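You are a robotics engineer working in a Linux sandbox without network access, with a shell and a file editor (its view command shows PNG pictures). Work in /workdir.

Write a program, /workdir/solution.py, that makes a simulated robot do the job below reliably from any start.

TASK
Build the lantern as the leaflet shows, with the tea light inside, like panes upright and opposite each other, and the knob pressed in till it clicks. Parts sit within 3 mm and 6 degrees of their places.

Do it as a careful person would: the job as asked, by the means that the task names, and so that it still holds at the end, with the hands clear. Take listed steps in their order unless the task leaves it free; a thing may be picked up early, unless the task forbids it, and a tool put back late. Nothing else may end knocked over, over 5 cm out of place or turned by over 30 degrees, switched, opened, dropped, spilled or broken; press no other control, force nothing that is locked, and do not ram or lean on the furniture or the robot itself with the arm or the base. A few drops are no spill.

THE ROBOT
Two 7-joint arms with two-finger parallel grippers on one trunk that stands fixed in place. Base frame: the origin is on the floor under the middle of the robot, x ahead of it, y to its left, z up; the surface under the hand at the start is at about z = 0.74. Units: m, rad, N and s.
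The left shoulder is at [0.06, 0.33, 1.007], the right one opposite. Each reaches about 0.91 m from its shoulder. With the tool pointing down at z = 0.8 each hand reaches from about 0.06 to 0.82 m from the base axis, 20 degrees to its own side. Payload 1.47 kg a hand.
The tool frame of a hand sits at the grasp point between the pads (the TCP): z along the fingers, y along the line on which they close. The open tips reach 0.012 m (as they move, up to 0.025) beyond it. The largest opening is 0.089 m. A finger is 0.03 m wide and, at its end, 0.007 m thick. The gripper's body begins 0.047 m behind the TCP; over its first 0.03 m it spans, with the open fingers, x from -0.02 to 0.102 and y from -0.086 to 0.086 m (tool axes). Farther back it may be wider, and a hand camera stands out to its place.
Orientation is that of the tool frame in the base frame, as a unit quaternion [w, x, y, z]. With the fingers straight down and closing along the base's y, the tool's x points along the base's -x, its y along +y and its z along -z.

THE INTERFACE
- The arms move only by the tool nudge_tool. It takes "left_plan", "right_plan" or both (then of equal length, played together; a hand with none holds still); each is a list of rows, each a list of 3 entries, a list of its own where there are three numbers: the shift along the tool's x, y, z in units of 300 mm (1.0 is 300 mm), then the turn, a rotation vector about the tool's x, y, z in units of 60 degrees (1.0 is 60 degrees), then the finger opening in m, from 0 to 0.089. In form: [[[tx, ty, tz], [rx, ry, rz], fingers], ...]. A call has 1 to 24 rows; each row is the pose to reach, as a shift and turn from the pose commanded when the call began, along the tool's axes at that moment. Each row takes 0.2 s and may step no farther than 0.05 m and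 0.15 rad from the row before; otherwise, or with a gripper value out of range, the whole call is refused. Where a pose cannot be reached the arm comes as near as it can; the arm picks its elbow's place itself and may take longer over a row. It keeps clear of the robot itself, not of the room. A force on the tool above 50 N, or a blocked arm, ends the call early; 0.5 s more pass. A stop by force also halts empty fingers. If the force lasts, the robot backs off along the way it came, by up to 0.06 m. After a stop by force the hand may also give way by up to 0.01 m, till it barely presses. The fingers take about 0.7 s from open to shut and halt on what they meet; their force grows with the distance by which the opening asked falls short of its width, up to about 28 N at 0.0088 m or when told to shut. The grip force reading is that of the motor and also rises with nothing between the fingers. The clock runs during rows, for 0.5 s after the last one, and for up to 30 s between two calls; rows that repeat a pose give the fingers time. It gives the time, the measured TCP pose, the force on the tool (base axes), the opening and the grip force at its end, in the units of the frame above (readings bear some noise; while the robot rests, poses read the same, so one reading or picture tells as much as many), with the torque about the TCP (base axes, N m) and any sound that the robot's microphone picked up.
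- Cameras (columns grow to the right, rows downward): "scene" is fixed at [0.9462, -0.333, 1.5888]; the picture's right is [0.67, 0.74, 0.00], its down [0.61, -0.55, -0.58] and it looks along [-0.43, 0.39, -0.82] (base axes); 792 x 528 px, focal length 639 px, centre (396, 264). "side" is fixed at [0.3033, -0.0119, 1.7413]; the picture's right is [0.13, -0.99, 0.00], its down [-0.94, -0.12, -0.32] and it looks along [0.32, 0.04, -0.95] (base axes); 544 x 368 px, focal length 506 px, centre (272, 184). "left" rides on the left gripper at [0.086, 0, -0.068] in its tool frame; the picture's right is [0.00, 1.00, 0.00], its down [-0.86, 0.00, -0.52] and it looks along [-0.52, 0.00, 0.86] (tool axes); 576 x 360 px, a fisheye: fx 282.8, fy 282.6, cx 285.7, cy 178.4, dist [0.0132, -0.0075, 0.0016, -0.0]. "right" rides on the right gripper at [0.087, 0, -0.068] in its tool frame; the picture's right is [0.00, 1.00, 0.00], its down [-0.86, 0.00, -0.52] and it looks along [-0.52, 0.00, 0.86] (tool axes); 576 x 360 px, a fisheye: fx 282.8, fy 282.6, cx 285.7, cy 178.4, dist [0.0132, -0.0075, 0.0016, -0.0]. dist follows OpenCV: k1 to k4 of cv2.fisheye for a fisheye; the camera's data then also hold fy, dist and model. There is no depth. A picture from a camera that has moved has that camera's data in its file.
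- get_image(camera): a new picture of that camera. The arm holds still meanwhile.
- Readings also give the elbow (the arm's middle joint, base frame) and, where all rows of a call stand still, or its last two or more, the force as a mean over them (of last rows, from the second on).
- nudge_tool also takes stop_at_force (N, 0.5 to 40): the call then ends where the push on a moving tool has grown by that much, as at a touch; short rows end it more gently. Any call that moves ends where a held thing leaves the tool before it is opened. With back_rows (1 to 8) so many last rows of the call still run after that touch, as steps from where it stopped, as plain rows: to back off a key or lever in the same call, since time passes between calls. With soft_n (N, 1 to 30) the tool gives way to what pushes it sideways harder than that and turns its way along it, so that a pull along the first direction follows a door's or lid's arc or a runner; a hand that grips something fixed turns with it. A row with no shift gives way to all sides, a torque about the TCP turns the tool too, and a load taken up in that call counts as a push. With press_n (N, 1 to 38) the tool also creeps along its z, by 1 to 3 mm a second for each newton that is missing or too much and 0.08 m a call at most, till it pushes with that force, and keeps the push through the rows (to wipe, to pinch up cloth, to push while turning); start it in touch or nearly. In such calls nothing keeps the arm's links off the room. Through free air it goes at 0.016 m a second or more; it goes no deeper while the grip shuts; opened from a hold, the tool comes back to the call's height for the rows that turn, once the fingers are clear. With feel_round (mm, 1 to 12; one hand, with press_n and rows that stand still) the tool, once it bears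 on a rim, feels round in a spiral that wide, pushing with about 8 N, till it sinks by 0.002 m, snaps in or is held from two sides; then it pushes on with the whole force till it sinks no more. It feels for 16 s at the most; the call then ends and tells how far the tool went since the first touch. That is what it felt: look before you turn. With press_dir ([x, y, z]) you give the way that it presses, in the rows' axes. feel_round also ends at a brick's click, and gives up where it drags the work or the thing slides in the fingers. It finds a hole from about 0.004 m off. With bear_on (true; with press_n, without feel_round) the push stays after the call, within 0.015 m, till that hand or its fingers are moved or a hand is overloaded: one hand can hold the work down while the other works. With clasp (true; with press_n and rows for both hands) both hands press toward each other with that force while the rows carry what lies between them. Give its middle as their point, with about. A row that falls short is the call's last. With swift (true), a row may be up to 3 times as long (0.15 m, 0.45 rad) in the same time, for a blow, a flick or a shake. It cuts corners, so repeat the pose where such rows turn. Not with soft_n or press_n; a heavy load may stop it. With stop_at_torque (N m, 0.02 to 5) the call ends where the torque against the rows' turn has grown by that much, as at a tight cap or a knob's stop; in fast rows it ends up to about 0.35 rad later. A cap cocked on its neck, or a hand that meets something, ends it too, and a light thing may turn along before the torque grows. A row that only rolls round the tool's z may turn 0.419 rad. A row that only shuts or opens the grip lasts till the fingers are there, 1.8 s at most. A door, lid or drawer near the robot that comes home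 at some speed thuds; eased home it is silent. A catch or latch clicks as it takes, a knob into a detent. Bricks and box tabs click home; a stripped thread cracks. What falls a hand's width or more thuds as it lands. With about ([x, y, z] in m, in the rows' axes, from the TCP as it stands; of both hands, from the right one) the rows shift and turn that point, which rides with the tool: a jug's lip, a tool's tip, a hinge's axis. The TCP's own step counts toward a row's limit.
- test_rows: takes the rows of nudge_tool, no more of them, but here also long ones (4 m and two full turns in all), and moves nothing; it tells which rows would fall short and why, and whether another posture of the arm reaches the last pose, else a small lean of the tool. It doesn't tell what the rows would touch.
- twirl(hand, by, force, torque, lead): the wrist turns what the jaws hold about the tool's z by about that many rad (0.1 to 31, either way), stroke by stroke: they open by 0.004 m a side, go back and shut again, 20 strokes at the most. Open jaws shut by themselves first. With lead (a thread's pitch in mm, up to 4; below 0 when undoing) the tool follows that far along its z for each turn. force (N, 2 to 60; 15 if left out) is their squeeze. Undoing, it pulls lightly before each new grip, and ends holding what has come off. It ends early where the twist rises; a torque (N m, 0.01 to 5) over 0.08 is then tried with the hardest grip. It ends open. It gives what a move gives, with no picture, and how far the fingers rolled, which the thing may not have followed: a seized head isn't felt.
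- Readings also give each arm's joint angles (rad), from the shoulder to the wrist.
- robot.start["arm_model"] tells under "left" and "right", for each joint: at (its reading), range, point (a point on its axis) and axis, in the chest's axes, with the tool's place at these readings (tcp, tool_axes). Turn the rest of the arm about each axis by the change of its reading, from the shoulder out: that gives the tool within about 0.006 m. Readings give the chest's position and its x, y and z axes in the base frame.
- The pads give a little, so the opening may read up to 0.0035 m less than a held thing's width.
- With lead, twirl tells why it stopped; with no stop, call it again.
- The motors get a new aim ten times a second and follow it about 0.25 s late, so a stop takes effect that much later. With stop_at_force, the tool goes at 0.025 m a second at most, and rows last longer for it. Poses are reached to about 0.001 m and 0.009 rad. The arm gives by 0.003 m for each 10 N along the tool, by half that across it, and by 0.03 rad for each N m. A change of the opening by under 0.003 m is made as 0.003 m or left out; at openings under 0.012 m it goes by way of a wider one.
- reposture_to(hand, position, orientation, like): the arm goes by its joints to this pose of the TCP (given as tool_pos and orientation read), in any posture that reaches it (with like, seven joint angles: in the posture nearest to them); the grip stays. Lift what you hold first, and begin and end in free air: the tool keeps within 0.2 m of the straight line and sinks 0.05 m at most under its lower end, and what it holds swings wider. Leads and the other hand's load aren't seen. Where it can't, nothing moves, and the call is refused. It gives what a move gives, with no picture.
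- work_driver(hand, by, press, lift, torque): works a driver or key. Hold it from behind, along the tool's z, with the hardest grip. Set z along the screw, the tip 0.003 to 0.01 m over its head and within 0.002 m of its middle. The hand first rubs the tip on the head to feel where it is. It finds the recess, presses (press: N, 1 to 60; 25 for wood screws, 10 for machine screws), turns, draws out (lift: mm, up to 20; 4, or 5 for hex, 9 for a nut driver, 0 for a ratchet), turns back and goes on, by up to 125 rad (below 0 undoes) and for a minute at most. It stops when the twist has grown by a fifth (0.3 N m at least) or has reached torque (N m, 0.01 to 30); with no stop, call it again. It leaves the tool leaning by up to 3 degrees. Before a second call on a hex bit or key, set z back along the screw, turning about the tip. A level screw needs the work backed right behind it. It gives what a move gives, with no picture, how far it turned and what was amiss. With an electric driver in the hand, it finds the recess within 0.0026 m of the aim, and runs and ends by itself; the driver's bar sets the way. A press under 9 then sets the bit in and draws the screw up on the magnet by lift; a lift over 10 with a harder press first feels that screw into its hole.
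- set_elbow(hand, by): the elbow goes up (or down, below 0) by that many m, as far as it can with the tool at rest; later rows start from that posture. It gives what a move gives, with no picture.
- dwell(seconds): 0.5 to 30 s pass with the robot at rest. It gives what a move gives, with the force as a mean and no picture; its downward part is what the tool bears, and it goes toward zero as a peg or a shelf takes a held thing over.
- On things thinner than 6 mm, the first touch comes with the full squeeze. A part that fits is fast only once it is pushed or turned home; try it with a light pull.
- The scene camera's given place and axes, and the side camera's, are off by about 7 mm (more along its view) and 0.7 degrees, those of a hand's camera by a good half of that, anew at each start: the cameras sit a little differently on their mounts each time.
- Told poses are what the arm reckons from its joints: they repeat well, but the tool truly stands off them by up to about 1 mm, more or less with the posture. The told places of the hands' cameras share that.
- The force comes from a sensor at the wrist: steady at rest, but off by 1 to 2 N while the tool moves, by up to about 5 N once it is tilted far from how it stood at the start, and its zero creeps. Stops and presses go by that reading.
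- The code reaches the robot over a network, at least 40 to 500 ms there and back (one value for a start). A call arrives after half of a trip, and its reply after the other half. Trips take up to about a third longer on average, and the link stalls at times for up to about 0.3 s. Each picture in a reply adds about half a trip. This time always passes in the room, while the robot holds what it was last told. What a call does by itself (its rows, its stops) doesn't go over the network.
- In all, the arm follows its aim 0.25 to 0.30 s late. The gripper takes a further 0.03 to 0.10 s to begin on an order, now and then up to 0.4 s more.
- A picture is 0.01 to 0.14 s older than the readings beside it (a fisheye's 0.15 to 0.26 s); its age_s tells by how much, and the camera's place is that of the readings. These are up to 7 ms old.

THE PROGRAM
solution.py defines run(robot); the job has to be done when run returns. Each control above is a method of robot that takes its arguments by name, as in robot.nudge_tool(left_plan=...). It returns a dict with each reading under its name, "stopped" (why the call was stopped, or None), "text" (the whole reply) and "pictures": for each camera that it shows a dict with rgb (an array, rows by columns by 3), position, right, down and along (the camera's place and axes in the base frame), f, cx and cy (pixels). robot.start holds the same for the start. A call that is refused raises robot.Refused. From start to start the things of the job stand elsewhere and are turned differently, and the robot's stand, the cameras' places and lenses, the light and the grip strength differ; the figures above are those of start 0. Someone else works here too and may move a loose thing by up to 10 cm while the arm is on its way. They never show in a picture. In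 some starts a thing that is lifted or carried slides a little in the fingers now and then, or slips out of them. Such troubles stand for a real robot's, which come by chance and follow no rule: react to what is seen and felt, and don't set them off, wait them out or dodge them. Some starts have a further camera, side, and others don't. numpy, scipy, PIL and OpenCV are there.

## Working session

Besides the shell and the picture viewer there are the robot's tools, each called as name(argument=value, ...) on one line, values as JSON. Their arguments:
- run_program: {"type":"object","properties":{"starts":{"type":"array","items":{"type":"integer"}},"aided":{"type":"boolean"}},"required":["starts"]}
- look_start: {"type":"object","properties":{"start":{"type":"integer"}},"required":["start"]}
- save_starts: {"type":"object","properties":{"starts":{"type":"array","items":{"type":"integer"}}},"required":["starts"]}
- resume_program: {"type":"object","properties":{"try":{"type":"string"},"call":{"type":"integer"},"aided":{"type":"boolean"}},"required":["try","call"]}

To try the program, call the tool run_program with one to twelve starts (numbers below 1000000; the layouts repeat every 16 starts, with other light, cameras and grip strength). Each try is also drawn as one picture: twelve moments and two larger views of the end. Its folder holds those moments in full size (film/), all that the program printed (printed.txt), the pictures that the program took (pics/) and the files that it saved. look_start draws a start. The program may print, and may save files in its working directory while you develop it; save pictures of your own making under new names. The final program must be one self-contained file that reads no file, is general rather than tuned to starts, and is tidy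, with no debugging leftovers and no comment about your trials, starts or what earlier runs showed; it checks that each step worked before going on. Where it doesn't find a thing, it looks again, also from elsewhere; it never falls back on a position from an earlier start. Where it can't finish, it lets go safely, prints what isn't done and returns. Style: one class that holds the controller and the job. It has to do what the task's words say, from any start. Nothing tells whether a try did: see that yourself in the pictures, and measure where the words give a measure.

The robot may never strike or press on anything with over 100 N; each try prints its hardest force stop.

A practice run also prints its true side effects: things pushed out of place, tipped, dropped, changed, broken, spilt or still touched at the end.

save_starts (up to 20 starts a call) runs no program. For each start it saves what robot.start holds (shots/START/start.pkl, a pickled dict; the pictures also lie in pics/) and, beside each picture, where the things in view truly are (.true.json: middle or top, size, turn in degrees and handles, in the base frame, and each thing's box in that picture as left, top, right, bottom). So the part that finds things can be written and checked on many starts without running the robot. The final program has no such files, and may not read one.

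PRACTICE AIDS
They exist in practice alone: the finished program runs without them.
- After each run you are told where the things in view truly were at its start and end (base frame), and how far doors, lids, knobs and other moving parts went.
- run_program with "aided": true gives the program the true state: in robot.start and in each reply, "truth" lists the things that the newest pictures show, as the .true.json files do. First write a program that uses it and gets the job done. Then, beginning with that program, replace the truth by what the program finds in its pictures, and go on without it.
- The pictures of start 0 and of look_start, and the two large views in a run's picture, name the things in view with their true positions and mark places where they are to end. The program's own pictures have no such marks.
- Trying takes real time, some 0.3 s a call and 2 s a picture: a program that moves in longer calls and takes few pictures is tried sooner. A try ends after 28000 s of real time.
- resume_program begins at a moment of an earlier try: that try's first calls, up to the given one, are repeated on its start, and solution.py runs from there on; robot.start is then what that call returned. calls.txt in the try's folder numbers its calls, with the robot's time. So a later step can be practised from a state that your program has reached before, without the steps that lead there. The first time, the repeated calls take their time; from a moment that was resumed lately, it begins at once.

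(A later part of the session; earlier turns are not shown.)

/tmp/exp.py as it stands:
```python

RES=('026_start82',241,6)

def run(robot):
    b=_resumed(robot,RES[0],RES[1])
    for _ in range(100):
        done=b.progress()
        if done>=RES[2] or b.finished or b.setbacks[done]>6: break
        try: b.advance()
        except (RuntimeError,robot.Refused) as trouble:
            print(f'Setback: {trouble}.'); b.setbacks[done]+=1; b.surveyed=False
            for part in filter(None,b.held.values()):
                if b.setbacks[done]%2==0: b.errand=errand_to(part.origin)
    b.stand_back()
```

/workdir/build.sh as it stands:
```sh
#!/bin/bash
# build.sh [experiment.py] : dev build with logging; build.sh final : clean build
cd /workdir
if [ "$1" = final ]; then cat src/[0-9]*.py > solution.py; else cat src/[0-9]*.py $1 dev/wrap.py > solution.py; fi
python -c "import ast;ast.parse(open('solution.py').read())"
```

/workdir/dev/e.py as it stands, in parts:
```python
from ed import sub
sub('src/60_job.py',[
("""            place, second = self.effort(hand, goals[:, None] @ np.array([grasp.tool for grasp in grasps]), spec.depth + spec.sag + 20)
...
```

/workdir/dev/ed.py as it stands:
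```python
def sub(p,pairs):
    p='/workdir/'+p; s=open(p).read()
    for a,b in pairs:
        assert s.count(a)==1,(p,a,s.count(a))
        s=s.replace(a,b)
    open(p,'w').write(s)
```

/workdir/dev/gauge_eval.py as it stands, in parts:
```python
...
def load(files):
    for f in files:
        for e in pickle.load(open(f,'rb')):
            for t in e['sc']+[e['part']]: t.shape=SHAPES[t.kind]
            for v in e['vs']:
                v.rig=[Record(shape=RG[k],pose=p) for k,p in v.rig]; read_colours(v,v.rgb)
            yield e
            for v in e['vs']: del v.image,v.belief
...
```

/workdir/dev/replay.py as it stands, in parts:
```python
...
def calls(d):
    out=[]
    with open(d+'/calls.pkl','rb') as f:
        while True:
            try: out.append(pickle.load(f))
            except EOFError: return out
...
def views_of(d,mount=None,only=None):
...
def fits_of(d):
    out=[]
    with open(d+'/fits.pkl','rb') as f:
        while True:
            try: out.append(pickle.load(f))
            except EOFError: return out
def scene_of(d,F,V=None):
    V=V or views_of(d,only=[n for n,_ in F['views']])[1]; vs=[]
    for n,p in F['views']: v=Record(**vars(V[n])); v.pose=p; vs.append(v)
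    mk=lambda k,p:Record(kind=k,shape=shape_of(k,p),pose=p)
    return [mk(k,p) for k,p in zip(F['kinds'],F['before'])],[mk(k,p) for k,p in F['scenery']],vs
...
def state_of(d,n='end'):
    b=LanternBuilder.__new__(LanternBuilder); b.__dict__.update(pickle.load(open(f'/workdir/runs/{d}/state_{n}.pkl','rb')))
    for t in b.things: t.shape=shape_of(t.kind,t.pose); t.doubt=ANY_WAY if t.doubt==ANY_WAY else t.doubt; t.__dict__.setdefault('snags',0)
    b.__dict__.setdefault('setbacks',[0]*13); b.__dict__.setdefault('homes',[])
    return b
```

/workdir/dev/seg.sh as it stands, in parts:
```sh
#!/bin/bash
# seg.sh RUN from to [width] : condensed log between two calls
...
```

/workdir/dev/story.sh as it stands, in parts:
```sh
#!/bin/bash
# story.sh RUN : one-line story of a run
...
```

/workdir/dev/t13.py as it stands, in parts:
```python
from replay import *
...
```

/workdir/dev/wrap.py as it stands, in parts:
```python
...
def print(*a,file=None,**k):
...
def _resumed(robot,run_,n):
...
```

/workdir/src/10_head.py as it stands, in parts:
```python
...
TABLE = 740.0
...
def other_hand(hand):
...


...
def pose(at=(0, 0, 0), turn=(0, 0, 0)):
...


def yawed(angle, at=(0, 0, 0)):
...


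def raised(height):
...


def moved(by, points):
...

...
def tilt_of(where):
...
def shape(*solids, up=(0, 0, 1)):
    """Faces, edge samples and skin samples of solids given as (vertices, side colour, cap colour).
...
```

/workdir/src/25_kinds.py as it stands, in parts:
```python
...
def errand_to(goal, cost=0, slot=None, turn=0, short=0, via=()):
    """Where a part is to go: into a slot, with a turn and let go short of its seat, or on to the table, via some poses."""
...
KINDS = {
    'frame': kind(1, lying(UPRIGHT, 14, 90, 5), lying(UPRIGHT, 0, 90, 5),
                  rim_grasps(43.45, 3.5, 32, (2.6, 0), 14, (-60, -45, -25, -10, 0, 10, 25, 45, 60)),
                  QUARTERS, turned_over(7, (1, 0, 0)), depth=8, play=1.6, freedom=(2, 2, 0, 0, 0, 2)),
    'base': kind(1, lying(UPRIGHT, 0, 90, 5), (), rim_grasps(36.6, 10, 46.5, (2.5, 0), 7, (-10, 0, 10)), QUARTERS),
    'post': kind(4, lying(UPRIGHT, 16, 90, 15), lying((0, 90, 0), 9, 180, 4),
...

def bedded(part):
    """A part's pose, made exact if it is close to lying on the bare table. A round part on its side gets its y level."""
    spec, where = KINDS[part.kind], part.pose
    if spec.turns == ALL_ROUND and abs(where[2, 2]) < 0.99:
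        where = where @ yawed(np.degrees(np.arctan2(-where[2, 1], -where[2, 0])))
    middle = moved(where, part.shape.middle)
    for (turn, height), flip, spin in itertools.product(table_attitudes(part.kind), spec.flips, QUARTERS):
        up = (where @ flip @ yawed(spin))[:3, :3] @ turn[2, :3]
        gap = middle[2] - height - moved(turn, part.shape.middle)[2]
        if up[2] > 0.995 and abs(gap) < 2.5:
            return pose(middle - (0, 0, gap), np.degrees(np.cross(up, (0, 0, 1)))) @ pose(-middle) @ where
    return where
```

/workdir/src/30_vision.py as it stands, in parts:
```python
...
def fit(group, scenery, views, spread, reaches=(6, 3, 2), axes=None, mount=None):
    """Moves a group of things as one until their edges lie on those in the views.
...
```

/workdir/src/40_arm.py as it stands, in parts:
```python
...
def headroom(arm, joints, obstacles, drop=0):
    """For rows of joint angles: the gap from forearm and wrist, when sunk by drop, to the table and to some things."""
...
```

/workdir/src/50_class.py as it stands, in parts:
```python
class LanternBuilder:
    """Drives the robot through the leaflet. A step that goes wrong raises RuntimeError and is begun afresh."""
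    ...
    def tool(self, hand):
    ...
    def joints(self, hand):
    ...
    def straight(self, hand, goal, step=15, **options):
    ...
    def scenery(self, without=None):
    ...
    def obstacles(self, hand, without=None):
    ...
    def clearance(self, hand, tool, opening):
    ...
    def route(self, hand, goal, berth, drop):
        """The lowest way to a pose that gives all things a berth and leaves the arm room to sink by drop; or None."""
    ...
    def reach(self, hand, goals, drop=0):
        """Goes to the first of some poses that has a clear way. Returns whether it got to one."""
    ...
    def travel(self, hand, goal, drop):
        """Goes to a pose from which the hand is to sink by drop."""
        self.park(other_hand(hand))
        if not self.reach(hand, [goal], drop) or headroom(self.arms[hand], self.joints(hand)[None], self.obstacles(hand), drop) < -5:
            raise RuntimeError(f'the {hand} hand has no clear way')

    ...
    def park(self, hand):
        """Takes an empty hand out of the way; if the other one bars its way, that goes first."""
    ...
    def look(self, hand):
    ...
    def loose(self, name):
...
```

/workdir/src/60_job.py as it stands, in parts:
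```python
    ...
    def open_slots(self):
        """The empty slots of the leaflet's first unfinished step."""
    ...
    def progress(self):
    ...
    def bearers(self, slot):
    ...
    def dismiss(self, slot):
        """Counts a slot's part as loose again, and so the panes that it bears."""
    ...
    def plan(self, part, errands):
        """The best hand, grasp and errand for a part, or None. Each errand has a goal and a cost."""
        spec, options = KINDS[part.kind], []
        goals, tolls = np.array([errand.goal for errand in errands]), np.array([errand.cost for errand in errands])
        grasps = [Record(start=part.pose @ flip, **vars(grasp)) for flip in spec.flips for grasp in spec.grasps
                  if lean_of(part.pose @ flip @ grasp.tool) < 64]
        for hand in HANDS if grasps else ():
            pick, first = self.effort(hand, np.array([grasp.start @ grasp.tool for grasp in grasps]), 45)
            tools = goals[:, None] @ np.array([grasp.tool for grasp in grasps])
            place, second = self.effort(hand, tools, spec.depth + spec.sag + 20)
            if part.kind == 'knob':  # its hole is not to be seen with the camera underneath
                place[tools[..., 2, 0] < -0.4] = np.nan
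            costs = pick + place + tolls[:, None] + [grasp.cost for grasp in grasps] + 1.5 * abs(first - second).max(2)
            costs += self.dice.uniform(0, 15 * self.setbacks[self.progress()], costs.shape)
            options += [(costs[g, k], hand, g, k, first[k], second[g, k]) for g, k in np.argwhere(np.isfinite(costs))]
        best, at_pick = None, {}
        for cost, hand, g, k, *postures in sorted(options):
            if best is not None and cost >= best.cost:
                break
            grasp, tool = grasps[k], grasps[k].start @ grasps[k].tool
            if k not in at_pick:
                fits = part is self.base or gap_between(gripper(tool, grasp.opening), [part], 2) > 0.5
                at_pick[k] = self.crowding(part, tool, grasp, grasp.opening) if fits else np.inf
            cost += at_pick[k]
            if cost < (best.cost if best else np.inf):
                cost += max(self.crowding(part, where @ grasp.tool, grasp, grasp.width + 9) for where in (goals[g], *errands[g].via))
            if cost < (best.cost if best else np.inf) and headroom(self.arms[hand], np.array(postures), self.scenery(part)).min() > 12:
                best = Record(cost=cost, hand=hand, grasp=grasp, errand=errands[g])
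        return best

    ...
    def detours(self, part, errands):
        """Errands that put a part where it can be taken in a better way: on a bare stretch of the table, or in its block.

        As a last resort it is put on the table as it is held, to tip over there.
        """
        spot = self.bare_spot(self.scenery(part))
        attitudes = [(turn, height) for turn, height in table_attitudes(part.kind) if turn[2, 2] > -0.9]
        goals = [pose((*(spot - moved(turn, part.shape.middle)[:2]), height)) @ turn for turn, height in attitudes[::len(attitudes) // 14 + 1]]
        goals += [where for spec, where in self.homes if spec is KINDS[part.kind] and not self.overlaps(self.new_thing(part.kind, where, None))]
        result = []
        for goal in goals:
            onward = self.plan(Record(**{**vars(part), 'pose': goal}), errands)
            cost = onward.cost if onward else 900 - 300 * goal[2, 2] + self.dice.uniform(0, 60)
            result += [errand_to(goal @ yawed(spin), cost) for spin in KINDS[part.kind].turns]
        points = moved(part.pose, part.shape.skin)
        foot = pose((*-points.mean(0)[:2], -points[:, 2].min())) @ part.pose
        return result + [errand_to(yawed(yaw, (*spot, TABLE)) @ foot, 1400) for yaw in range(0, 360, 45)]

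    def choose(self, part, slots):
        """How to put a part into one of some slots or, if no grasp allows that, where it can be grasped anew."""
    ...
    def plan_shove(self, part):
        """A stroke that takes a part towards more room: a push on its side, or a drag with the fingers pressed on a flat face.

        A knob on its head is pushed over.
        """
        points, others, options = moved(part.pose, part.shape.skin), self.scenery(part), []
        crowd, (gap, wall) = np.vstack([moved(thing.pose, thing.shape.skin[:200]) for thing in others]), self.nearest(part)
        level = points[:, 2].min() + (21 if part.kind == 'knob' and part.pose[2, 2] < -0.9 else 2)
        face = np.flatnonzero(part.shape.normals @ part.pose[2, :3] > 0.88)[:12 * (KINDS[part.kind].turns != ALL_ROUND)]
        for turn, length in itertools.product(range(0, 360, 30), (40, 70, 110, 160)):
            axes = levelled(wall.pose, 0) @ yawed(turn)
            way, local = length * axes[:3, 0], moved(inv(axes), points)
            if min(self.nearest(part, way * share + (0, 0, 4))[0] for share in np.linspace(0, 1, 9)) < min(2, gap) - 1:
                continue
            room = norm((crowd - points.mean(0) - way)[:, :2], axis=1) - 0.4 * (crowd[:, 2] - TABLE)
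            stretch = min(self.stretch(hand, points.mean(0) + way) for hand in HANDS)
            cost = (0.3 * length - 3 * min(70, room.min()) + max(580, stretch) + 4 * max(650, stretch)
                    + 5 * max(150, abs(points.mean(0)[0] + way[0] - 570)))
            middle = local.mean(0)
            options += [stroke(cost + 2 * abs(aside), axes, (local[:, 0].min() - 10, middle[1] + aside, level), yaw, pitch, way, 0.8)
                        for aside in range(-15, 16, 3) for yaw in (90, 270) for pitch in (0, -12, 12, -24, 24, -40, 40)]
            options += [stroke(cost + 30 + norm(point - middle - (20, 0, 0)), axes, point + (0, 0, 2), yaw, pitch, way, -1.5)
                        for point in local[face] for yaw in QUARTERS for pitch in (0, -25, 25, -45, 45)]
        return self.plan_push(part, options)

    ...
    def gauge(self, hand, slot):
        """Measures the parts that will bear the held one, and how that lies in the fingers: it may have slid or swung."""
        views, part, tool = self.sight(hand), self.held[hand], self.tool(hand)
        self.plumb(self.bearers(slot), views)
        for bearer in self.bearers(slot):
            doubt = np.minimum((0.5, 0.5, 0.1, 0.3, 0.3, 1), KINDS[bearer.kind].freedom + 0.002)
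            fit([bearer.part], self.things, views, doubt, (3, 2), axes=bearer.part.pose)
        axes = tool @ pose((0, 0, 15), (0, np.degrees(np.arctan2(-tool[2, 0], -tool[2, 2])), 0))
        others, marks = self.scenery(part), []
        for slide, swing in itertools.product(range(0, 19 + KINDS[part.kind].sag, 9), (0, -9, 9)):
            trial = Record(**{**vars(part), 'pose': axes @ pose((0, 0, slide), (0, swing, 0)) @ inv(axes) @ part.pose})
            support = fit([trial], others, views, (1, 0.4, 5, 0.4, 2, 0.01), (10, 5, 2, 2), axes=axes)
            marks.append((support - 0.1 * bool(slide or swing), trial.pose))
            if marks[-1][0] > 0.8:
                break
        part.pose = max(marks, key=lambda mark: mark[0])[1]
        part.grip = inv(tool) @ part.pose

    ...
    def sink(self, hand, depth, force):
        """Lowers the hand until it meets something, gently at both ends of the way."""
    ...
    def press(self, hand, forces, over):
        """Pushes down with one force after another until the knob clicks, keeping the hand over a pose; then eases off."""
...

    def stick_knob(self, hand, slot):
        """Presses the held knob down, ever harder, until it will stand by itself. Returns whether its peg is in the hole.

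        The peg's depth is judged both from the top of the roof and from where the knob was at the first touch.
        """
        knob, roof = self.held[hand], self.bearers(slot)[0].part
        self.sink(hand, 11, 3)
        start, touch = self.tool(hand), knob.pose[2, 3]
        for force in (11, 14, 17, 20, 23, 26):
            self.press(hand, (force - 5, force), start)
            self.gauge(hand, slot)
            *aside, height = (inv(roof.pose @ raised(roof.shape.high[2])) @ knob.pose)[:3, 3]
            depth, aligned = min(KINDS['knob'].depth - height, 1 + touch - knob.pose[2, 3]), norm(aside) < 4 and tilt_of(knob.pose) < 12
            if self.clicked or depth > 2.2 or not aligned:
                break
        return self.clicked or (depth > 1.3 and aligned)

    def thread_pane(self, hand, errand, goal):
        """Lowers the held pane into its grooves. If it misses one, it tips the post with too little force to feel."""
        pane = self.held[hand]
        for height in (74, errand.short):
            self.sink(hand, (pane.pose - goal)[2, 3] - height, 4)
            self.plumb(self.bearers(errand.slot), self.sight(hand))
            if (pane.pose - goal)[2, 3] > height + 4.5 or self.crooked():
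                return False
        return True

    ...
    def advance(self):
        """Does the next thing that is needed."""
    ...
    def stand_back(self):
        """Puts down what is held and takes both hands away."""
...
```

```bash
cd /workdir/dev; cat > t15.py <<'E'
from replay import *
import re
for r in '030_start96 030_start100 030_start101 030_start102 030_start105 029_start85 029_start87 029_start90 028_start91 024_start76 023_start65'.split():
    d='/workdir/runs/'+r; FF=fits_of(d)
    L=open(d+'/log.txt').read()
    R=[F for F in FF if F['kinds']==['roof'] and F['a']==((3,2),) and 'axes' in F['k'] and F['spread'][2]<0.2][:7]
    V=views_of(d,only=[n for F in R for n,_ in F['views']])[1]; C=calls(d); out=[]
    for F in R:
        g,s,vs=scene_of(d,F,V); roof=g[0]
        q=[fit([Record(**{**vars(roof),'pose':raised(z)@roof.pose})],s,vs,(0.7,0.7,0.4,0.5,0.5,1),(3,2)) for z in (0,4,6.5)]
        tz=[t['centre'][2]*1000 for t in C[min(F['n'],len(C)-1)][2].get('truth') or [] if t['name']=='lantern roof'] if F['n']<len(C) else []
        out.append(f"#{F['n']} {np.array(q)} {tz[0]-880 if tz else 99:.0f}")
    print(r,'; '.join(out))
    K=[F for F in FF if F['kinds']==['knob'] and F['n']==R[0]['n']][0]
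    g,s,vs=scene_of(d,K,V); out=[]
    for i in range(8):
        q=fit(g,s,vs,K['spread'],*K['a'],**K['k']); out.append(f"{tilt_of(g[0].pose):.0f}/{q:.2f}")
    print('   knob drift',' '.join(out),'peg moved',moved(g[0].pose-K['after'][0],(0,0,-6)))
E
python t15.py 2>&1 | cut -c1-260
```

```text
030_start96 #1248 [0.88 0.88 0.45] 0; #1259 [0.85 0.79 0.52] 0; #1264 [0.85 0.83 0.53] 0
   knob drift 3/0.54 4/0.53 4/0.53 4/0.52 4/0.52 4/0.52 4/0.52 4/0.52 peg moved [-0.12 -0.26 -0.06]
030_start100 #430 [0.83 0.72 0.31] 0; #437 [0.84 0.83 0.26] 0; #442 [0.86 0.85 0.38] 0; #447 [0.83 0.85 0.33] 0; #452 [0.87 0.84 0.31] 0; #457 [0.87 0.87 0.47] 0; #460 [0.3  0.81 0.81] 7
   knob drift 1/0.68 1/0.68 1/0.69 1/0.67 1/0.70 1/0.68 1/0.70 1/0.70 peg moved [ 0.09 -0.1  -0.06]
030_start101 #548 [0.88 0.9  0.04] 0; #557 [0.82 0.79 0.1 ] 0; #562 [0.8  0.83 0.09] 0; #567 [0.77 0.75 0.08] 0; #572 [0.81 0.78 0.1 ] 0
   knob drift 1/0.40 2/0.39 3/0.42 3/0.42 3/0.43 3/0.43 3/0.40 4/0.42 peg moved [ 0.43  0.4  -1.79]
030_start102 #490 [0.69 0.46 0.4 ] 0; #500 [0.67 0.65 0.42] 0; #505 [0.69 0.63 0.39] 0
   knob drift 3/0.46 1/0.52 1/0.59 1/0.58 0/0.64 0/0.62 1/0.56 0/0.59 peg moved [-1.39  0.41  3.32]
030_start105 #507 [0.88 0.76 0.81] 0; #515 [0.77 0.82 0.76] 0; #520 [0.82 0.81 0.79] 0; #525 [0.78 0.79 0.78] 0; #530 [0.8  0.83 0.81] 0; #535 [0.77 0.82 0.54] 0; #540 [0.81 0.82 0.52] 0
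   knob drift 1/0.50 1/0.50 1/0.52 1/0.51 1/0.55 1/0.55 1/0.55 1/0.55 peg moved [ 0.24 -0.06 -0.03]
029_start85 #895 [0.85 0.86 0.08] 0; #905 [0.83 0.81 0.11] 0; #1001 [0.84 0.85 0.51] 0; #1008 [0.87 0.86 0.62] 0; #1013 [0.87 0.88 0.67] 0; #1018 [0.88 0.87 0.61] 0; #1023 [0.85 0.86 0.69] 0
   knob drift 2/0.41 1/0.41 1/0.44 1/0.43 2/0.43 2/0.40 1/0.40 2/0.43 peg moved [ 0.18 -0.6   0.06]
029_start87 #698 [0.9  0.9  0.41] 0; #708 [0.94 0.93 0.24] 0; #713 [0.91 0.94 0.21] 0
   knob drift 1/0.66 1/0.64 1/0.63 2/0.63 2/0.61 2/0.61 2/0.61 2/0.63 peg moved [ 0.1   0.18 -0.02]
029_start90 #577 [0.89 0.9  0.36] 0; #585 [0.93 0.94 0.39] 0
   knob drift 0/0.76 1/0.75 1/0.75 2/0.67 1/0.72 1/0.70 1/0.70 1/0.70 peg moved [-0.09 -0.    0.12]
028_start91 #630 [0.7  0.77 0.76] 0; #637 [0.69 0.82 0.84] 0; #642 [0.59 0.84 0.83] 0; #647 [0.64 0.8  0.85] 0; #650 [0.43 0.53 0.51] 7; #661 [0.57 0.78 0.53] 0; #666 [0.58 0.81 0.48] 0
   knob drift 3/0.58 3/0.58 3/0.61 3/0.58 3/0.58 3/0.59 3/0.60 3/0.59 peg moved [-0.09  0.07  0.  ]
024_start76 #366 [0.71 0.54 0.48] 0; #374 [0.6  0.48 0.44] 1; #377 [0.3  0.35 0.46] 7; #384 [0.61 0.51 0.22] 1; #387 [0.24 0.32 0.49] 6; #396 [0.62 0.54 0.25] 2; #399 [0.35 0.48 0.5 ] 6
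   knob drift 1/0.26 2/0.23 2/0.23 3/0.24 3/0.24 4/0.24 4/0.24 5/0.24 peg moved [-0.44  2.53 -0.94]
023_start65 #108 [0.91 0.89 0.31] -105; #115 [0.87 0.87 0.32] -105; #120 [0.89 0.9  0.38] -105; #125 [0.94 0.91 0.42] -105; #130 [0.91 0.89 0.43] -105; #154 [0.1  0.2  0.21] -82; #161 [0.41 0.34 0.15] -101
   knob drift 1/0.71 2/0.70 2/0.69 2/0.70 2/0.69 2/0.69 3/0.69 3/0.68 peg moved [ 0.11  0.54 -0.03]
```

```bash
cd /workdir/dev; cat > t16.py <<'E'
from replay import *
for r in '030_start96 030_start100 030_start101 030_start102 030_start105 029_start85 029_start87 029_start90 028_start91 024_start76'.split():
    d='/workdir/runs/'+r; FF=fits_of(d)
    R=[F for F in FF if F['kinds']==['roof'] and F['a']==((3,2),) and 'axes' in F['k'] and F['spread'][2]<0.2][:7]
    V=views_of(d,only=[n for F in R for n,_ in F['views']])[1]; C=calls(d); out=[]
    for F in R:
        g,s,vs=scene_of(d,F,V); roof=g[0]; res=[]
        tz=[t['centre'][2]*1000 for t in C[min(F['n'],len(C)-1)][2].get('truth') or [] if t['name']=='lantern roof'] if F['n']<len(C) else []
        for z in (0,4):
            t=Record(**{**vars(roof),'pose':raised(z)@roof.pose})
            q=fit([t],s,vs,(0.7,0.7,3,0.5,0.5,1),(5,3,2)); res.append(f"{(t.pose-roof.pose)[2,3]:.1f}/{q:.2f}")
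        out.append(f"{' '.join(res)} T{tz[0]-880 if tz else 99:.0f}")
    print(r[4:],'; '.join(out))
E
python t16.py 2>&1 | cut -c1-260
```

```text
start96 0.7/0.88 0.7/0.88 T0; 0.2/0.86 0.2/0.85 T0; 0.3/0.84 0.2/0.85 T0
start100 0.1/0.84 0.1/0.84 T0; 0.1/0.87 0.1/0.85 T0; 0.1/0.87 0.1/0.85 T0; 0.1/0.83 0.1/0.83 T0; -0.0/0.87 -0.0/0.87 T0; 0.1/0.85 -0.0/0.86 T0; 5.5/0.78 5.5/0.79 T7
start101 -0.2/0.89 -0.3/0.86 T0; -0.1/0.80 -0.1/0.80 T0; -0.0/0.82 -0.0/0.81 T0; 0.0/0.77 0.0/0.77 T0; -0.1/0.81 -0.0/0.81 T0
start102 0.1/0.72 0.2/0.69 T0; 0.3/0.68 0.4/0.68 T0; -0.2/0.66 -0.1/0.66 T0
start105 0.2/0.89 0.2/0.88 T0; 0.5/0.79 0.5/0.78 T0; -0.0/0.82 -0.0/0.82 T0; 0.8/0.79 0.8/0.78 T0; 0.3/0.82 1.3/0.82 T0; 1.4/0.77 1.7/0.76 T0; 0.5/0.81 0.2/0.82 T0
start85 0.5/0.85 0.4/0.84 T0; 0.3/0.84 0.3/0.84 T0; 0.0/0.85 0.0/0.85 T0; 0.1/0.87 0.1/0.86 T0; -0.1/0.87 -0.1/0.87 T0; -0.0/0.88 0.0/0.88 T0; 0.1/0.85 0.1/0.86 T0
start87 0.2/0.90 0.2/0.90 T0; 0.3/0.94 0.3/0.94 T0; 0.3/0.92 0.3/0.91 T0
start90 -0.2/0.89 -0.2/0.89 T0; -0.2/0.93 -0.1/0.94 T0
start91 2.0/0.77 2.2/0.79 T0; 2.7/0.82 2.9/0.82 T0; 1.4/0.76 2.0/0.82 T0; 0.8/0.69 1.0/0.71 T0; 1.1/0.55 1.1/0.58 T7; -1.5/0.53 -1.5/0.57 T0; -0.6/0.57 -0.1/0.65 T0
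start76 0.1/0.72 0.9/0.57 T0; 1.3/0.65 2.8/0.58 T1; 3.2/0.38 6.1/0.50 T7; 0.5/0.63 1.3/0.59 T1; 0.8/0.31 5.3/0.31 T6; 0.7/0.59 0.8/0.64 T2; -0.1/0.43 5.3/0.56 T6
```

```bash
cd /workdir/dev; cat > t17.py <<'E'
from replay import *
for r in '030_start96 030_start100 030_start101 030_start102 030_start105 029_start85 029_start87 029_start90 028_start91 024_start76'.split():
    d='/workdir/runs/'+r; FF=fits_of(d)
    R=[F for F in FF if F['kinds']==['roof'] and F['a']==((3,2),) and 'axes' in F['k'] and F['spread'][2]<0.2 and len(F['views'])==2][:7]
    b=state_of(r); V=views_of(d,b.mount,only=[n for F in R for n,_ in F['views']])[1]; C=calls(d); out=[]
    T=lambda F:([t['centre'][2]*1000-880 for t in C[F['n']][2].get('truth') or [] if t['name']=='lantern roof']+[99])[0]
    for F,G in zip(R,R[1:]):
        g,s,_=scene_of(d,F,V); res=[]
        for k in (0,1):
            t=Record(**vars(g[0])); q=fit([t],s,[V[F['views'][k][0]]],(3,3,1.5,0.3,0.3,1.5),(8,4,2))
            p=t.pose; t.pose=raised(2)@p; q2=fit([t],scene_of(d,G,V)[1],[V[G['views'][k][0]]],(0.02,0.02,4,0.02,0.02,0.02),(6,3,2))
            res.append(f"{(t.pose-p)[2,3]:.1f}")
        out.append(f"{' '.join(res)} T{T(G)-T(F):.0f}")
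    print(r[4:],'; '.join(out))
E
python t17.py 2>&1 | cut -c1-260
```

```text
start96 2.2 -0.4 T0; -0.7 0.1 T0
start100 -8.5 0.1 T0; 0.3 0.2 T0; 2.0 -0.6 T0; -2.8 0.6 T0; -1.0 0.2 T0; 7.7 5.5 T7
start101 -0.1 0.4 T0; -0.2 0.1 T0; 0.1 0.1 T0; 0.4 1.1 T0
start102 0.5 0.3 T0; 1.1 0.7 T0
start105 -0.5 -0.5 T0; -0.3 -0.2 T0; -0.0 -0.4 T0; 0.3 0.1 T0; 2.0 -0.4 T0; 2.0 -1.3 T0
start85 -0.3 0.1 T0; -4.7 0.8 T0; -1.4 -0.4 T0; 1.3 0.4 T0; 2.9 -0.3 T0; -2.7 0.2 T0
start87 1.0 0.0 T0; 0.3 -0.0 T0
start90 -0.7 0.6 T0
start91 2.0 -0.0 T0; 2.0 0.6 T0; 2.0 -0.2 T0; 1.9 5.8 T7; 2.0 -1.1 T-7; 3.4 0.6 T0
start76 1.3 1.5 T1; 3.6 7.5 T6; 0.5 -1.6 T-6; 1.5 -0.4 T5; 1.7 -3.9 T-4; 2.3 3.5 T4
```

```bash
cd /workdir/dev; cat > e1.py <<'E'
from ed import sub
import re
p='/workdir/src/60_job.py'; s=open(p).read()
a=s.index('    def stick_knob'); b=s.index('    def thread_pane')
s=s[:a]+'''    def roof_rise(self, hand, roof):
        """Lifts the knob by 4 mm and lowers it again. Returns how far the roof was seen to come along; 2 if it is hidden."""
        trial, others = Record(**vars(roof)), self.scenery(roof)
        fit([trial], others, [self.look(other_hand(hand))], (3, 3, 1.5, 0.3, 0.3, 1.5), (8, 4, 2))
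        before, trial.pose = trial.pose, raised(2) @ trial.pose
        self.straight(hand, raised(4.5) @ self.aim[hand])
        fit([trial], others, [self.look(other_hand(hand))], (0.02, 0.02, 4, 0.02, 0.02, 0.02))
        self.sink(hand, 9, 3)
        return (trial.pose - before)[2, 3]

    def stick_knob(self, hand, slot):
        """Presses the held knob down, ever harder while it gives. Returns whether it has clicked or sticks in the roof."""
        self.sink(hand, 11, 3)
        start, roof = self.tool(hand), self.bearers(slot)[0].part
        for force in (11, 15, 19, 23, 27):
            self.press(hand, (force - 5, force), start)
            gain = (start - self.tool(hand))[2, 3]
            last = force == 27 or gain > 4.5 or (force > 11 and gain < 0.5)
            if self.clicked or ((last or gain > 2) and self.roof_rise(hand, roof) > (1.9 if gain > 2 else 2.6)):
                return True
            if last:
                break
        return False

'''+s[b:]
open(p,'w').write(s)
sub('src/60_job.py',[
('''            fit([bearer.part], self.things, views, doubt, (3, 2), axes=bearer.part.pose)
''','''            if fit([bearer.part], self.things, views, doubt, (3, 2), axes=bearer.part.pose) < 0.15 and bearer.kind != 'post':
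                self.dismiss(bearer)
                raise RuntimeError(f'the {bearer.kind} has left its seat')
'''),
('''        result = []
        for goal in goals:
            onward = self.plan(Record(**{**vars(part), 'pose': goal}), errands)
            cost = onward.cost if onward else 900 - 300 * goal[2, 2] + self.dice.uniform(0, 60)
            result += [errand_to(goal @ yawed(spin), cost) for spin in KINDS[part.kind].turns]
        points = moved(part.pose, part.shape.skin)
        foot = pose((*-points.mean(0)[:2], -points[:, 2].min())) @ part.pose
        return result + [errand_to(yawed(yaw, (*spot, TABLE)) @ foot, 1400) for yaw in range(0, 360, 45)]
''','''        result, start, points = [], part.pose, moved(part.pose, part.shape.skin)
        for goal in goals:
            part.pose = goal
            onward, part.pose = self.plan(part, errands), start
            cost = onward.cost if onward else 900 - 300 * goal[2, 2] + self.dice.uniform(0, 60)
            result += [errand_to(goal @ yawed(spin), cost) for spin in KINDS[part.kind].turns]
        foot = pose((*-points.mean(0)[:2], -points[:, 2].min())) @ start
        return result + [errand_to(yawed(yaw, (*spot, TABLE)) @ foot, 1400) for yaw in range(0, 360, 45) if not on_its_head(part)]
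'''),
("(21 if part.kind == 'knob' and part.pose[2, 2] < -0.9 else 2)","(21 if on_its_head(part) else 2)"),
('''            if part.kind == 'knob':  # its hole is not to be seen with the camera underneath''','''            if part.kind == 'knob' and errands[0].slot:  # its hole is not to be seen with the camera underneath'''),
])
sub('src/25_kinds.py',[('''def bedded(part):''','''def on_its_head(part):
    return part.kind == 'knob' and part.pose[2, 2] < -0.99


def bedded(part):''')])
sub('src/50_class.py',[('''        """Goes to a pose from which the hand is to sink by drop."""
        self.park(other_hand(hand))
        if not self.reach(hand, [goal], drop) or headroom(self.arms[hand], self.joints(hand)[None], self.obstacles(hand), drop) < -5:
''','''        """Goes to a pose from which the hand is to sink by drop. In a tight place it comes in along its fingers."""
        self.park(other_hand(hand))
        entries = itertools.takewhile(lambda tool: self.clearance(hand, tool, self.jaws[hand]) > 0.5,
                                      (goal @ raised(-back) for back in range(15, 80, 15)))
        arrived = self.reach(hand, [goal], drop) or (self.reach(hand, list(entries), drop) and self.straight(hand, goal, 5))
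        if not arrived or headroom(self.arms[hand], self.joints(hand)[None], self.obstacles(hand), drop) < -5:
''')])
E
python e1.py; cat exp_res.py; cat >> t13.py <<'E'
print([b.route(hand,goal@raised(-k),4,35) is not None for k in (15,30,45)])
import time
b=state_of('030_start96',731); k=b.loose('knob')[0]; k.pose=bedded(k); print(k.pose); t=time.time(); print(b.choose(k,b.open_slots()),time.time()-t); print(b.plan_shove(k),time.time()-t)
E
python t13.py
```

```text
def run(robot):
    b=_resumed(robot,RES[0],RES[1])
    for _ in range(100):
        done=b.progress()
        if done>=RES[2] or b.finished or b.setbacks[done]>6: break
        try: b.advance()
        except (RuntimeError,robot.Refused) as trouble:
            print(f'Setback: {trouble}.'); b.setbacks[done]+=1; b.surveyed=False
            for part in filter(None,b.held.values()):
                if b.setbacks[done]%2==0: b.errand=errand_to(part.origin)
    b.stand_back()
right 150.6223265505969 32
[[ -0.92   0.15   0.35 522.69]
 [  0.14   0.99  -0.05 139.34]
 [ -0.36   0.    -0.93 807.37]
 [  0.     0.     0.     1.  ]]
base [562.76  26.38 739.68]
[[ 0.87  0.7  -0.    1.58 -0.48  0.72 -1.79]
 [  nan   nan   nan   nan   nan   nan   nan]]
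headroom [ 91.48 425.49] [120.04 460.49]
clear [np.float64(3.3), np.float64(1.5), np.float64(9.0), np.float64(20.3), np.float64(20.7), np.float64(22.2), np.float64(22.8), np.float64(29.7), 30.0, 30.0, 30.0, 30.0, 30.0, 30.0]
clear back [np.float64(1.5), np.float64(2.5), np.float64(6.3), np.float64(2.1), np.float64(3.3), np.float64(14.7), np.float64(25.5), np.float64(25.5), np.float64(26.9), 30.0, 30.0, 30.0, 30.0, 30.0, 30.0, 30.0]
[False, False, False]
[True, True, True]
[[  0.93  -0.36  -0.   422.68]
 [ -0.36  -0.93   0.   145.87]
 [ -0.     0.    -1.   764.  ]
 [  0.     0.     0.     1.  ]]
None 28.069335222244263
('right', namespace(cost=3732.0, tool=array([[  0.94,  -0.33,  -0.  , 416.39],
       [ -0.33,  -0.94,   0.  , 127.95],
       [ -0.  ,   0.  ,  -1.  , 785.26],
       [  0.  ,   0.  ,   0.  ,   1.  ]]), way=array([13.31, 37.72,  0.  ]), rise=0.8)) 34.72334933280945
```

```bash
cd /workdir; ls runs/030_start100 runs/030_start96 | grep state | tr '\n' ' '; cat > dev/exp_multi.py <<'E'

def run(robot):
    import pickle
    def tt(c): return abs(pickle.load(open(f'/workdir/runs/{c[0]}/state_{c[1]}.pkl','rb'))['reading']['t']-robot.start['t'])
    RES=min(CASES,key=tt); print('case',RES)
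    b=_resumed(robot,RES[0],RES[1]); globals()['CASE']=RES
    for _ in range(100):
        done=b.progress()
        if done>=RES[2] or b.finished or b.setbacks[done]>6: break
        try: b.advance()
        except (RuntimeError,robot.Refused) as trouble:
            print(f'Setback: {trouble}.'); b.setbacks[done]+=1; b.surveyed=False
            for part in filter(None,b.held.values()):
                if b.setbacks[done]%2==0: b.errand=errand_to(part.origin)
    b.stand_back()
_rr=LanternBuilder.roof_rise
def _rr2(self,hand,roof):
    r=_rr(self,hand,roof); print('roof rise',round(r,1)); return r
LanternBuilder.roof_rise=_rr2
E
cat > /tmp/x.py <<'E'

CASES=[('030_start100',413,99),('030_start104',492,99),('030_start96',731,99)]
_pr=LanternBuilder.press
def _pr2(self,hand,forces,over):
    _pr(self,hand,forces,over)
    if self.held[hand] and not self.clicked:
        print('force',forces,'gain',(over-self.tool(hand))[2,3].round(1))
        if CASE[1]==413 and (over-self.tool(hand))[2,3]<2: self.roof_rise(hand,self.slots[-2].part)
LanternBuilder.press=_pr2
E
cat /tmp/x.py dev/exp_multi.py > /tmp/exp.py; ./build.sh /tmp/exp.py
```

```text
state_118.pkl state_144.pkl state_171.pkl state_204.pkl state_239.pkl state_286.pkl state_296.pkl state_329.pkl state_363.pkl state_388.pkl state_413.pkl state_46.pkl state_514.pkl state_606.pkl state_689.pkl state_773.pkl state_855.pkl state_87.pkl state_end.pkl state_1024.pkl state_1048.pkl state_1072.pkl state_1100.pkl state_1126.pkl state_1149.pkl state_1170.pkl state_1196.pkl state_1231.pkl state_125.pkl state_153.pkl state_184.pkl state_226.pkl state_254.pkl state_289.pkl state_345.pkl state_378.pkl state_405.pkl state_436.pkl state_46.pkl state_471.pkl state_547.pkl state_579.pkl state_611.pkl state_647.pkl state_675.pkl state_70.pkl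 state_701.pkl state_731.pkl state_755.pkl state_780.pkl state_806.pkl state_827.pkl state_859.pkl state_883.pkl state_906.pkl state_930.pkl state_950.pkl state_97.pkl state_973.pkl state_999.pkl state_end.pkl 
```

resume_program(try="030_start100", call=413, aided=true)

```text
start 100: the program ran to its end; ended at 1156 s after 197 calls; force stops 0; side effects: none; picture: runs/031_start100/film.png
truly, at the start (base frame, m): lantern base middle [0.477, 0.169, 0.747], turned 49.0 degrees; grooved post middle [0.636, 0.551, 0.808], turned 83.0 degrees; grooved post middle [0.63, 0.499, 0.808], turned 173.0 degrees; grooved post middle [0.624, 0.448, 0.808], turned 83.0 degrees; grooved post middle [0.618, 0.396, 0.808], turned 173.0 degrees; battery tea light middle [0.709, 0.179, 0.76], turned -53.0 degrees; red star pane middle [0.64, 0.014, 0.797], turned -21.0 degrees; green tree pane middle [0.604, -0.079, 0.797], turned -21.0 degrees; red star pane middle [0.622, -0.032, 0.797], turned -21.0 degrees; green tree pane middle [0.586, -0.126, 0.797], turned -21.0 degrees; top frame middle [0.492, 0.455, 0.757], turned -94.0 degrees; lantern roof middle [0.465, -0.078, 0.76], turned 63.0 degrees; brass knob middle [0.747, 0.256, 0.747], turned 119.0 degrees; frame rest middle [0.492, 0.455, 0.747], turned -94.0 degrees; post block middle [0.624, 0.448, 0.748], turned -97.0 degrees
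truly, at the end (base frame, m): lantern base middle [0.478, 0.169, 0.747], turned 49.0 degrees; grooved post middle [0.418, 0.165, 0.807], turned -41.0 degrees; grooved post middle [0.474, 0.228, 0.806], turned -131.0 degrees; grooved post middle [0.482, 0.109, 0.806], turned 50.0 degrees; grooved post middle [0.538, 0.172, 0.807], turned 139.0 degrees; battery tea light middle [0.478, 0.17, 0.765], turned -109.0 degrees; red star pane middle [0.51, 0.141, 0.806], turned 48.0 degrees; green tree pane middle [0.45, 0.136, 0.806], turned -41.0 degrees; red star pane middle [0.447, 0.197, 0.806], turned 49.0 degrees; green tree pane middle [0.507, 0.2, 0.806], turned -41.0 degrees; top frame middle [0.478, 0.168, 0.863], turned -131.0 degrees; lantern roof middle [0.478, 0.169, 0.88], turned 49.0 degrees; brass knob middle [0.478, 0.169, 0.909], turned 66.0 degrees; frame rest middle [0.492, 0.455, 0.747], turned -94.0 degrees; post block middle [0.622, 0.448, 0.748], turned -97.0 degrees
case ('030_start100', 413, 99)
force (6, 11) gain 0.9
roof rise 0.0
force (10, 15) gain 1.4
roof rise -0.5
roof rise 0.1
force (6, 11) gain 0.2
roof rise 0.2
force (10, 15) gain 0.4
roof rise 0.1
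roof rise 0.1
force (6, 11) gain -0.1
roof rise 0.4
force (10, 15) gain 0.2
roof rise 0.4
roof rise -0.0
force (6, 11) gain 1.1
roof rise 0.1
force (10, 15) gain 1.1
roof rise -0.3
roof rise -0.5
force (6, 11) gain 0.0
roof rise 0.0
force (10, 15) gain -0.4
roof rise 0.1
roof rise -0.1
force (6, 11) gain 1.4
roof rise 0.1
force (10, 15) gain 1.7
roof rise -0.4
force (14, 19) gain 2.9
roof rise 3.4
real 662 cpu 21
```

resume_program(try="030_start104", call=492, aided=true)

```text
start 104: the program ran to its end; ended at 1434 s after 86 calls; force stops 0; side effects: none; picture: runs/032_start104/film.png
truly, at the start (base frame, m): lantern base middle [0.562, 0.026, 0.747], turned 98.0 degrees; grooved post middle [0.625, 0.353, 0.808], turned 121.0 degrees; grooved post middle [0.652, 0.308, 0.808], turned -149.0 degrees; grooved post middle [0.678, 0.263, 0.808], turned 121.0 degrees; grooved post middle [0.705, 0.218, 0.808], turned -149.0 degrees; battery tea light middle [0.46, -0.102, 0.76], turned 7.0 degrees; red star pane middle [0.654, -0.166, 0.797], turned -8.0 degrees; green tree pane middle [0.641, -0.265, 0.797], turned -8.0 degrees; red star pane middle [0.647, -0.216, 0.797], turned -8.0 degrees; green tree pane middle [0.634, -0.315, 0.797], turned -8.0 degrees; top frame middle [0.495, 0.298, 0.757], turned -84.0 degrees; lantern roof middle [0.484, -0.259, 0.76], turned 139.0 degrees; brass knob middle [0.695, 0.115, 0.747], turned -172.0 degrees; pane block middle [0.644, -0.239, 0.751], turned -98.0 degrees; frame rest middle [0.495, 0.298, 0.747], turned -84.0 degrees; post block middle [0.678, 0.263, 0.748], turned -59.0 degrees
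truly, at the end (base frame, m): lantern base middle [0.562, 0.026, 0.747], turned 98.0 degrees; grooved post middle [0.526, -0.021, 0.806], turned 9.0 degrees; grooved post middle [0.514, 0.062, 0.807], turned -81.0 degrees; grooved post middle [0.61, -0.009, 0.807], turned 98.0 degrees; grooved post middle [0.598, 0.074, 0.806], turned -172.0 degrees; battery tea light middle [0.562, 0.026, 0.765], turned 14.0 degrees; red star pane middle [0.568, -0.015, 0.806], turned 8.0 degrees; green tree pane middle [0.521, 0.02, 0.806], turned 98.0 degrees; red star pane middle [0.555, 0.069, 0.806], turned 8.0 degrees; green tree pane middle [0.604, 0.032, 0.806], turned -82.0 degrees; top frame middle [0.562, 0.027, 0.863], turned -82.0 degrees; lantern roof middle [0.562, 0.027, 0.88], turned -172.0 degrees; brass knob middle [0.562, 0.027, 0.909], turned 66.0 degrees; frame rest middle [0.495, 0.298, 0.747], turned -84.0 degrees
case ('030_start104', 492, 99)
force (6, 11) gain 1.1
force (10, 15) gain 1.6
force (14, 19) gain 2.8
roof rise 3.6
real 308 cpu 46
```

resume_program(try="030_start96", call=731, aided=true)

```text
start 96: the program ran to its end; ended at 2185 s after 72 calls; force stops 0; side effects: none; picture: runs/033_start96/film.png
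truly, at the start (base frame, m): lantern base middle [0.594, 0.035, 0.747], turned 102.0 degrees; grooved post middle [0.716, 0.367, 0.808], turned 87.0 degrees; grooved post middle [0.714, 0.315, 0.808], turned 177.0 degrees; grooved post middle [0.711, 0.263, 0.808], turned 87.0 degrees; grooved post middle [0.709, 0.211, 0.808], turned 177.0 degrees; battery tea light middle [0.479, 0.021, 0.76], turned -19.0 degrees; red star pane middle [0.639, -0.095, 0.797], turned 17.0 degrees; green tree pane middle [0.67, -0.191, 0.797], turned 17.0 degrees; red star pane middle [0.654, -0.143, 0.797], turned 17.0 degrees; green tree pane middle [0.685, -0.238, 0.797], turned 17.0 degrees; top frame middle [0.503, 0.368, 0.757], turned -52.0 degrees; lantern roof middle [0.436, -0.101, 0.76], turned 102.0 degrees; brass knob middle [0.751, 0.442, 0.747], turned 65.0 degrees; frame rest middle [0.503, 0.368, 0.747], turned -52.0 degrees
truly, at the end (base frame, m): lantern base middle [0.594, 0.036, 0.747], turned 102.0 degrees; grooved post middle [0.561, -0.014, 0.806], turned 101.0 degrees; grooved post middle [0.544, 0.069, 0.806], turned 12.0 degrees; grooved post middle [0.644, 0.003, 0.806], turned 102.0 degrees; grooved post middle [0.627, 0.085, 0.806], turned -167.0 degrees; battery tea light middle [0.595, 0.036, 0.765], turned -30.0 degrees; red star pane middle [0.603, -0.005, 0.806], turned 11.0 degrees; green tree pane middle [0.553, 0.028, 0.806], turned 102.0 degrees; red star pane middle [0.586, 0.077, 0.806], turned 11.0 degrees; green tree pane middle [0.636, 0.045, 0.806], turned 101.0 degrees; top frame middle [0.595, 0.036, 0.862], turned -78.0 degrees; lantern roof middle [0.595, 0.036, 0.88], turned 102.0 degrees; brass knob middle [0.594, 0.036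, 0.909], turned 72.0 degrees; frame rest middle [0.503, 0.368, 0.747], turned -52.0 degrees
case ('030_start96', 731, 99)
Setback: the knob could not be grasped as it lay.
force (6, 11) gain 1.7
real 219 cpu 42
```

```bash
cd /workdir; grep -c "roof_rise" src/60_job.py; bash dev/seg.sh 031_start100 427 620 150 | grep -v "press_n\|fit base+" | awk '!/fit roof v=1/' | head -90; bash dev/story.sh 033_start96; bash dev/story.sh 032_start104
```

```text
2
#427 L p=[490.3 183.5 951.2] w=17.5 F=[-1.1, -0.5, 0.9] 
#428 R p=[397.8 29.5 1033.8] w=88.8 F=[0.8, 0.1, 0.1] 
 fit roof v=2 q=0.82 ERR [-0.29 1.24 1.21] yaw 0.4 tilt 0.0/0
 fit knob v=2 q=0.53 ERR [0.15 1.47 1.69] yaw -18.8 tilt 1.0/3
#431 L p=[490.1 183.5 933.7] w=17.5 F=[-1.1, -0.6, 0.3] 
#432 L p=[490.1 183.7 933.9] w=17.5 F=[-1.1, -0.7, 0.7] 
> insert ['left', 'knob']
#433 L {saf3} p=[490.2 183.9 931.1] w=17.5 F=[-0.9, -0.2, 1.1] STOP4
force (6, 11) gain 0.9
#438 L p=[490. 184.5 933.8] w=17.5 F=[-0.9, -0.7, 0.6] 
#440 L {saf3} p=[490.1 184.3 931.4] w=17.5 F=[-1.0, -0.8, 0.9] STOP4
roof rise 0.0
force (10, 15) gain 1.4
#445 L p=[488.6 184. 933.8] w=17.5 F=[-1.1, -0.6, 0.6] 
#447 L {saf3} p=[489.1 184.2 931.4] w=17.5 F=[-0.9, -0.6, 0.8] STOP4
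roof rise -0.5
#449 L p=[489.7 184. 936.1] w=17.5 F=[-0.8, -0.8, 0.7] 
#451 L {saf3} p=[489.6 184. 931.4] w=17.5 F=[-0.9, -0.6, 1.0] STOP6
roof rise 0.1
< insert 0.7s False
#452 L p=[489.6 184.1 937.2] w=17.5 F=[-1.0, -0.9, 0.8] 
 fit roof v=2 q=0.81 ERR [-0.35 1. 1.22] yaw 0.6 tilt 0.0/0
 fit knob v=2 q=0.56 ERR [-0.81 2.95 1.67] yaw -17.9 tilt 6.5/2
#455 L p=[491.5 183.7 931.6] w=17.5 F=[-1.3, -0.6, 0.7] 
#456 L p=[491. 182.6 931.8] w=17.5 F=[-0.8, -0.7, 0.7] 
#457 L p=[491. 182.9 931.9] w=17.5 F=[-0.9, -1.1, 1.0] 
> insert ['left', 'knob']
#458 L {saf3} p=[491. 182.6 929.3] w=17.5 F=[-1.0, -0.6, 1.7] STOP5
force (6, 11) gain 0.2
#463 L p=[490.6 182.9 933.9] w=17.5 F=[-1.4, -0.8, 0.8] 
#465 L {saf3} p=[490.3 184. 929.] w=17.5 F=[-1.2, -0.8, 1.4] STOP6
roof rise 0.2
force (10, 15) gain 0.4
#470 L p=[489.7 183. 933.] w=17.5 F=[-1.2, -0.8, 0.8] 
#472 L {saf3} p=[490.4 182.9 929.] w=17.5 F=[-0.8, -0.7, 1.3] STOP5
roof rise 0.1
#474 L p=[490.4 182.7 933.4] w=17.5 F=[-1.2, -0.5, 0.4] 
#476 L {saf3} p=[490.4 182.8 929.1] w=17.5 F=[-1.1, -0.6, 1.8] STOP6
roof rise 0.1
< insert 0.8s False
#477 L p=[490.2 182.9 934.8] w=17.5 F=[-1.2, -0.8, 0.3] 
 fit roof v=2 q=0.88 ERR [-0.05 0.87 1.25] yaw 0.2 tilt 0.0/0
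 fit knob v=2 q=0.63 ERR [-1.31 0.44 1.86] yaw -17.8 tilt 14.4/7
#480 L p=[489.8 181.8 935.6] w=17.5 F=[-1.1, -0.3, 0.9] 
> insert ['left', 'knob']
#481 L {saf3} p=[490.2 181.9 933.7] w=17.5 F=[-0.8, -0.4, 1.5] STOP4
force (6, 11) gain -0.1
#486 L p=[489.6 182.3 937.7] w=17.5 F=[-0.7, -0.4, 0.7] 
#488 L {saf3} p=[490. 182.3 933.8] w=17.5 F=[-1.0, -0.2, 1.3] STOP5
roof rise 0.4
force (10, 15) gain 0.2
#493 L p=[489.3 182.6 937.5] w=17.5 F=[-1.3, -0.4, 0.6] 
#495 L {saf3} p=[489.7 182.6 933.5] w=17.5 F=[-1.1, -0.2, 1.5] STOP6
roof rise 0.4
#497 L p=[489.2 182.4 938.3] w=17.5 F=[-0.9, -0.5, 0.3] 
#499 L {saf3} p=[489.9 182.4 933.5] w=17.5 F=[-1.1, -0.3, 1.6] STOP6
roof rise -0.0
< insert 0.8s False
#500 L p=[489.5 182.2 938.8] w=17.5 F=[-1.1, -0.3, 0.5] 
 fit roof v=2 q=0.84 ERR [-0.37 0.61 1.04] yaw 0.2 tilt 0.0/0
 fit knob v=2 q=0.73 ERR [-0.12 1.88 0.92] yaw -17.3 tilt 7.6/10
#503 L p=[491.8 180. 934.3] w=17.5 F=[-1.0, -0.4, 0.6] 
#504 L p=[490.8 179.8 933.6] w=17.5 F=[-1.1, -0.5, 0.5] 
#505 L p=[491.6 179.5 934.] w=17.5 F=[-1.0, -0.7, 0.8] 
#506 L p=[491.3 180.8 933.9] w=17.5 F=[-1.2, -0.5, 0.8] 
#507 L p=[491.1 179.6 933.5] w=17.5 F=[-1.0, -0.4, 0.5] 
> insert ['left', 'knob']
#508 L {saf3} p=[490.8 179.9 931.] w=17.5 F=[-1.2, -0.4, 0.6] STOP4
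force (6, 11) gain 1.1
#513 L p=[490.3 180.3 933.8] w=17.5 F=[-1.3, -0.5, 0.7] 
#515 L {saf3} p=[490.7 180. 931.1] w=17.5 F=[-1.7, -0.6, 1.5] STOP4
roof rise 0.1
force (10, 15) gain 1.1
#520 L p=[490.7 180.6 934.2] w=17.5 F=[-1.0, -0.7, 0.6] 
#522 L {saf3} p=[490.8 180.8 931.1] w=17.5 F=[-0.9, -0.5, 0.9] STOP4
roof rise -0.3
#524 L p=[490.3 180.8 935.6] w=17.5 F=[-1.0, -0.5, 0.6] 
#526 L {saf3} p=[490.3 180.5 930.7] w=17.5 F=[-1.0, -0.7, 0.8] STOP6
roof rise -0.5
< insert 0.7s False
#527 L p=[490.3 180.5 937.6] w=17.5 F=[-1.0, -0.7, 0.7] 
 fit roof v=2 q=0.84 ERR [-0.5 1.28 1.] yaw 0.6 tilt 0.0/0
 fit knob v=2 q=0.60 ERR [-0.72 0.88 1.11] yaw -16.8 tilt 0.9/5
#530 L p=[491.5 182.6 933.2] w=17.5 F=[-1.1, -0.8, 0.8] 
#531 L p=[490.1 182.6 933.6] w=17.5 F=[-1.1, -0.7, 1.0] 
#532 L p=[491. 183.9 933.1] w=17.5 F=[-1.2, -0.7, 0.8] 
#533 L p=[492.1 182.6 933.] w=17.5 F=[-1.1, -0.8, 0.8] 
#534 L p=[491. 183.6 933.3] w=17.5 F=[-1.0, -0.4, 0.8] 
#535 L p=[491.8 182.6 933.2] w=17.5 F=[-1.2, -0.5, 0.7] 
> insert ['left', 'knob']
740:shove [knob]; 749:knob NOGRASP.; 767:knob(L64,18,225,0,1,80); 795:OK
497:knob(R151,18,0,0,21,21); 508:set_down [right]; 522:knob(R56,18,300,0,1,80); 557:OK
```

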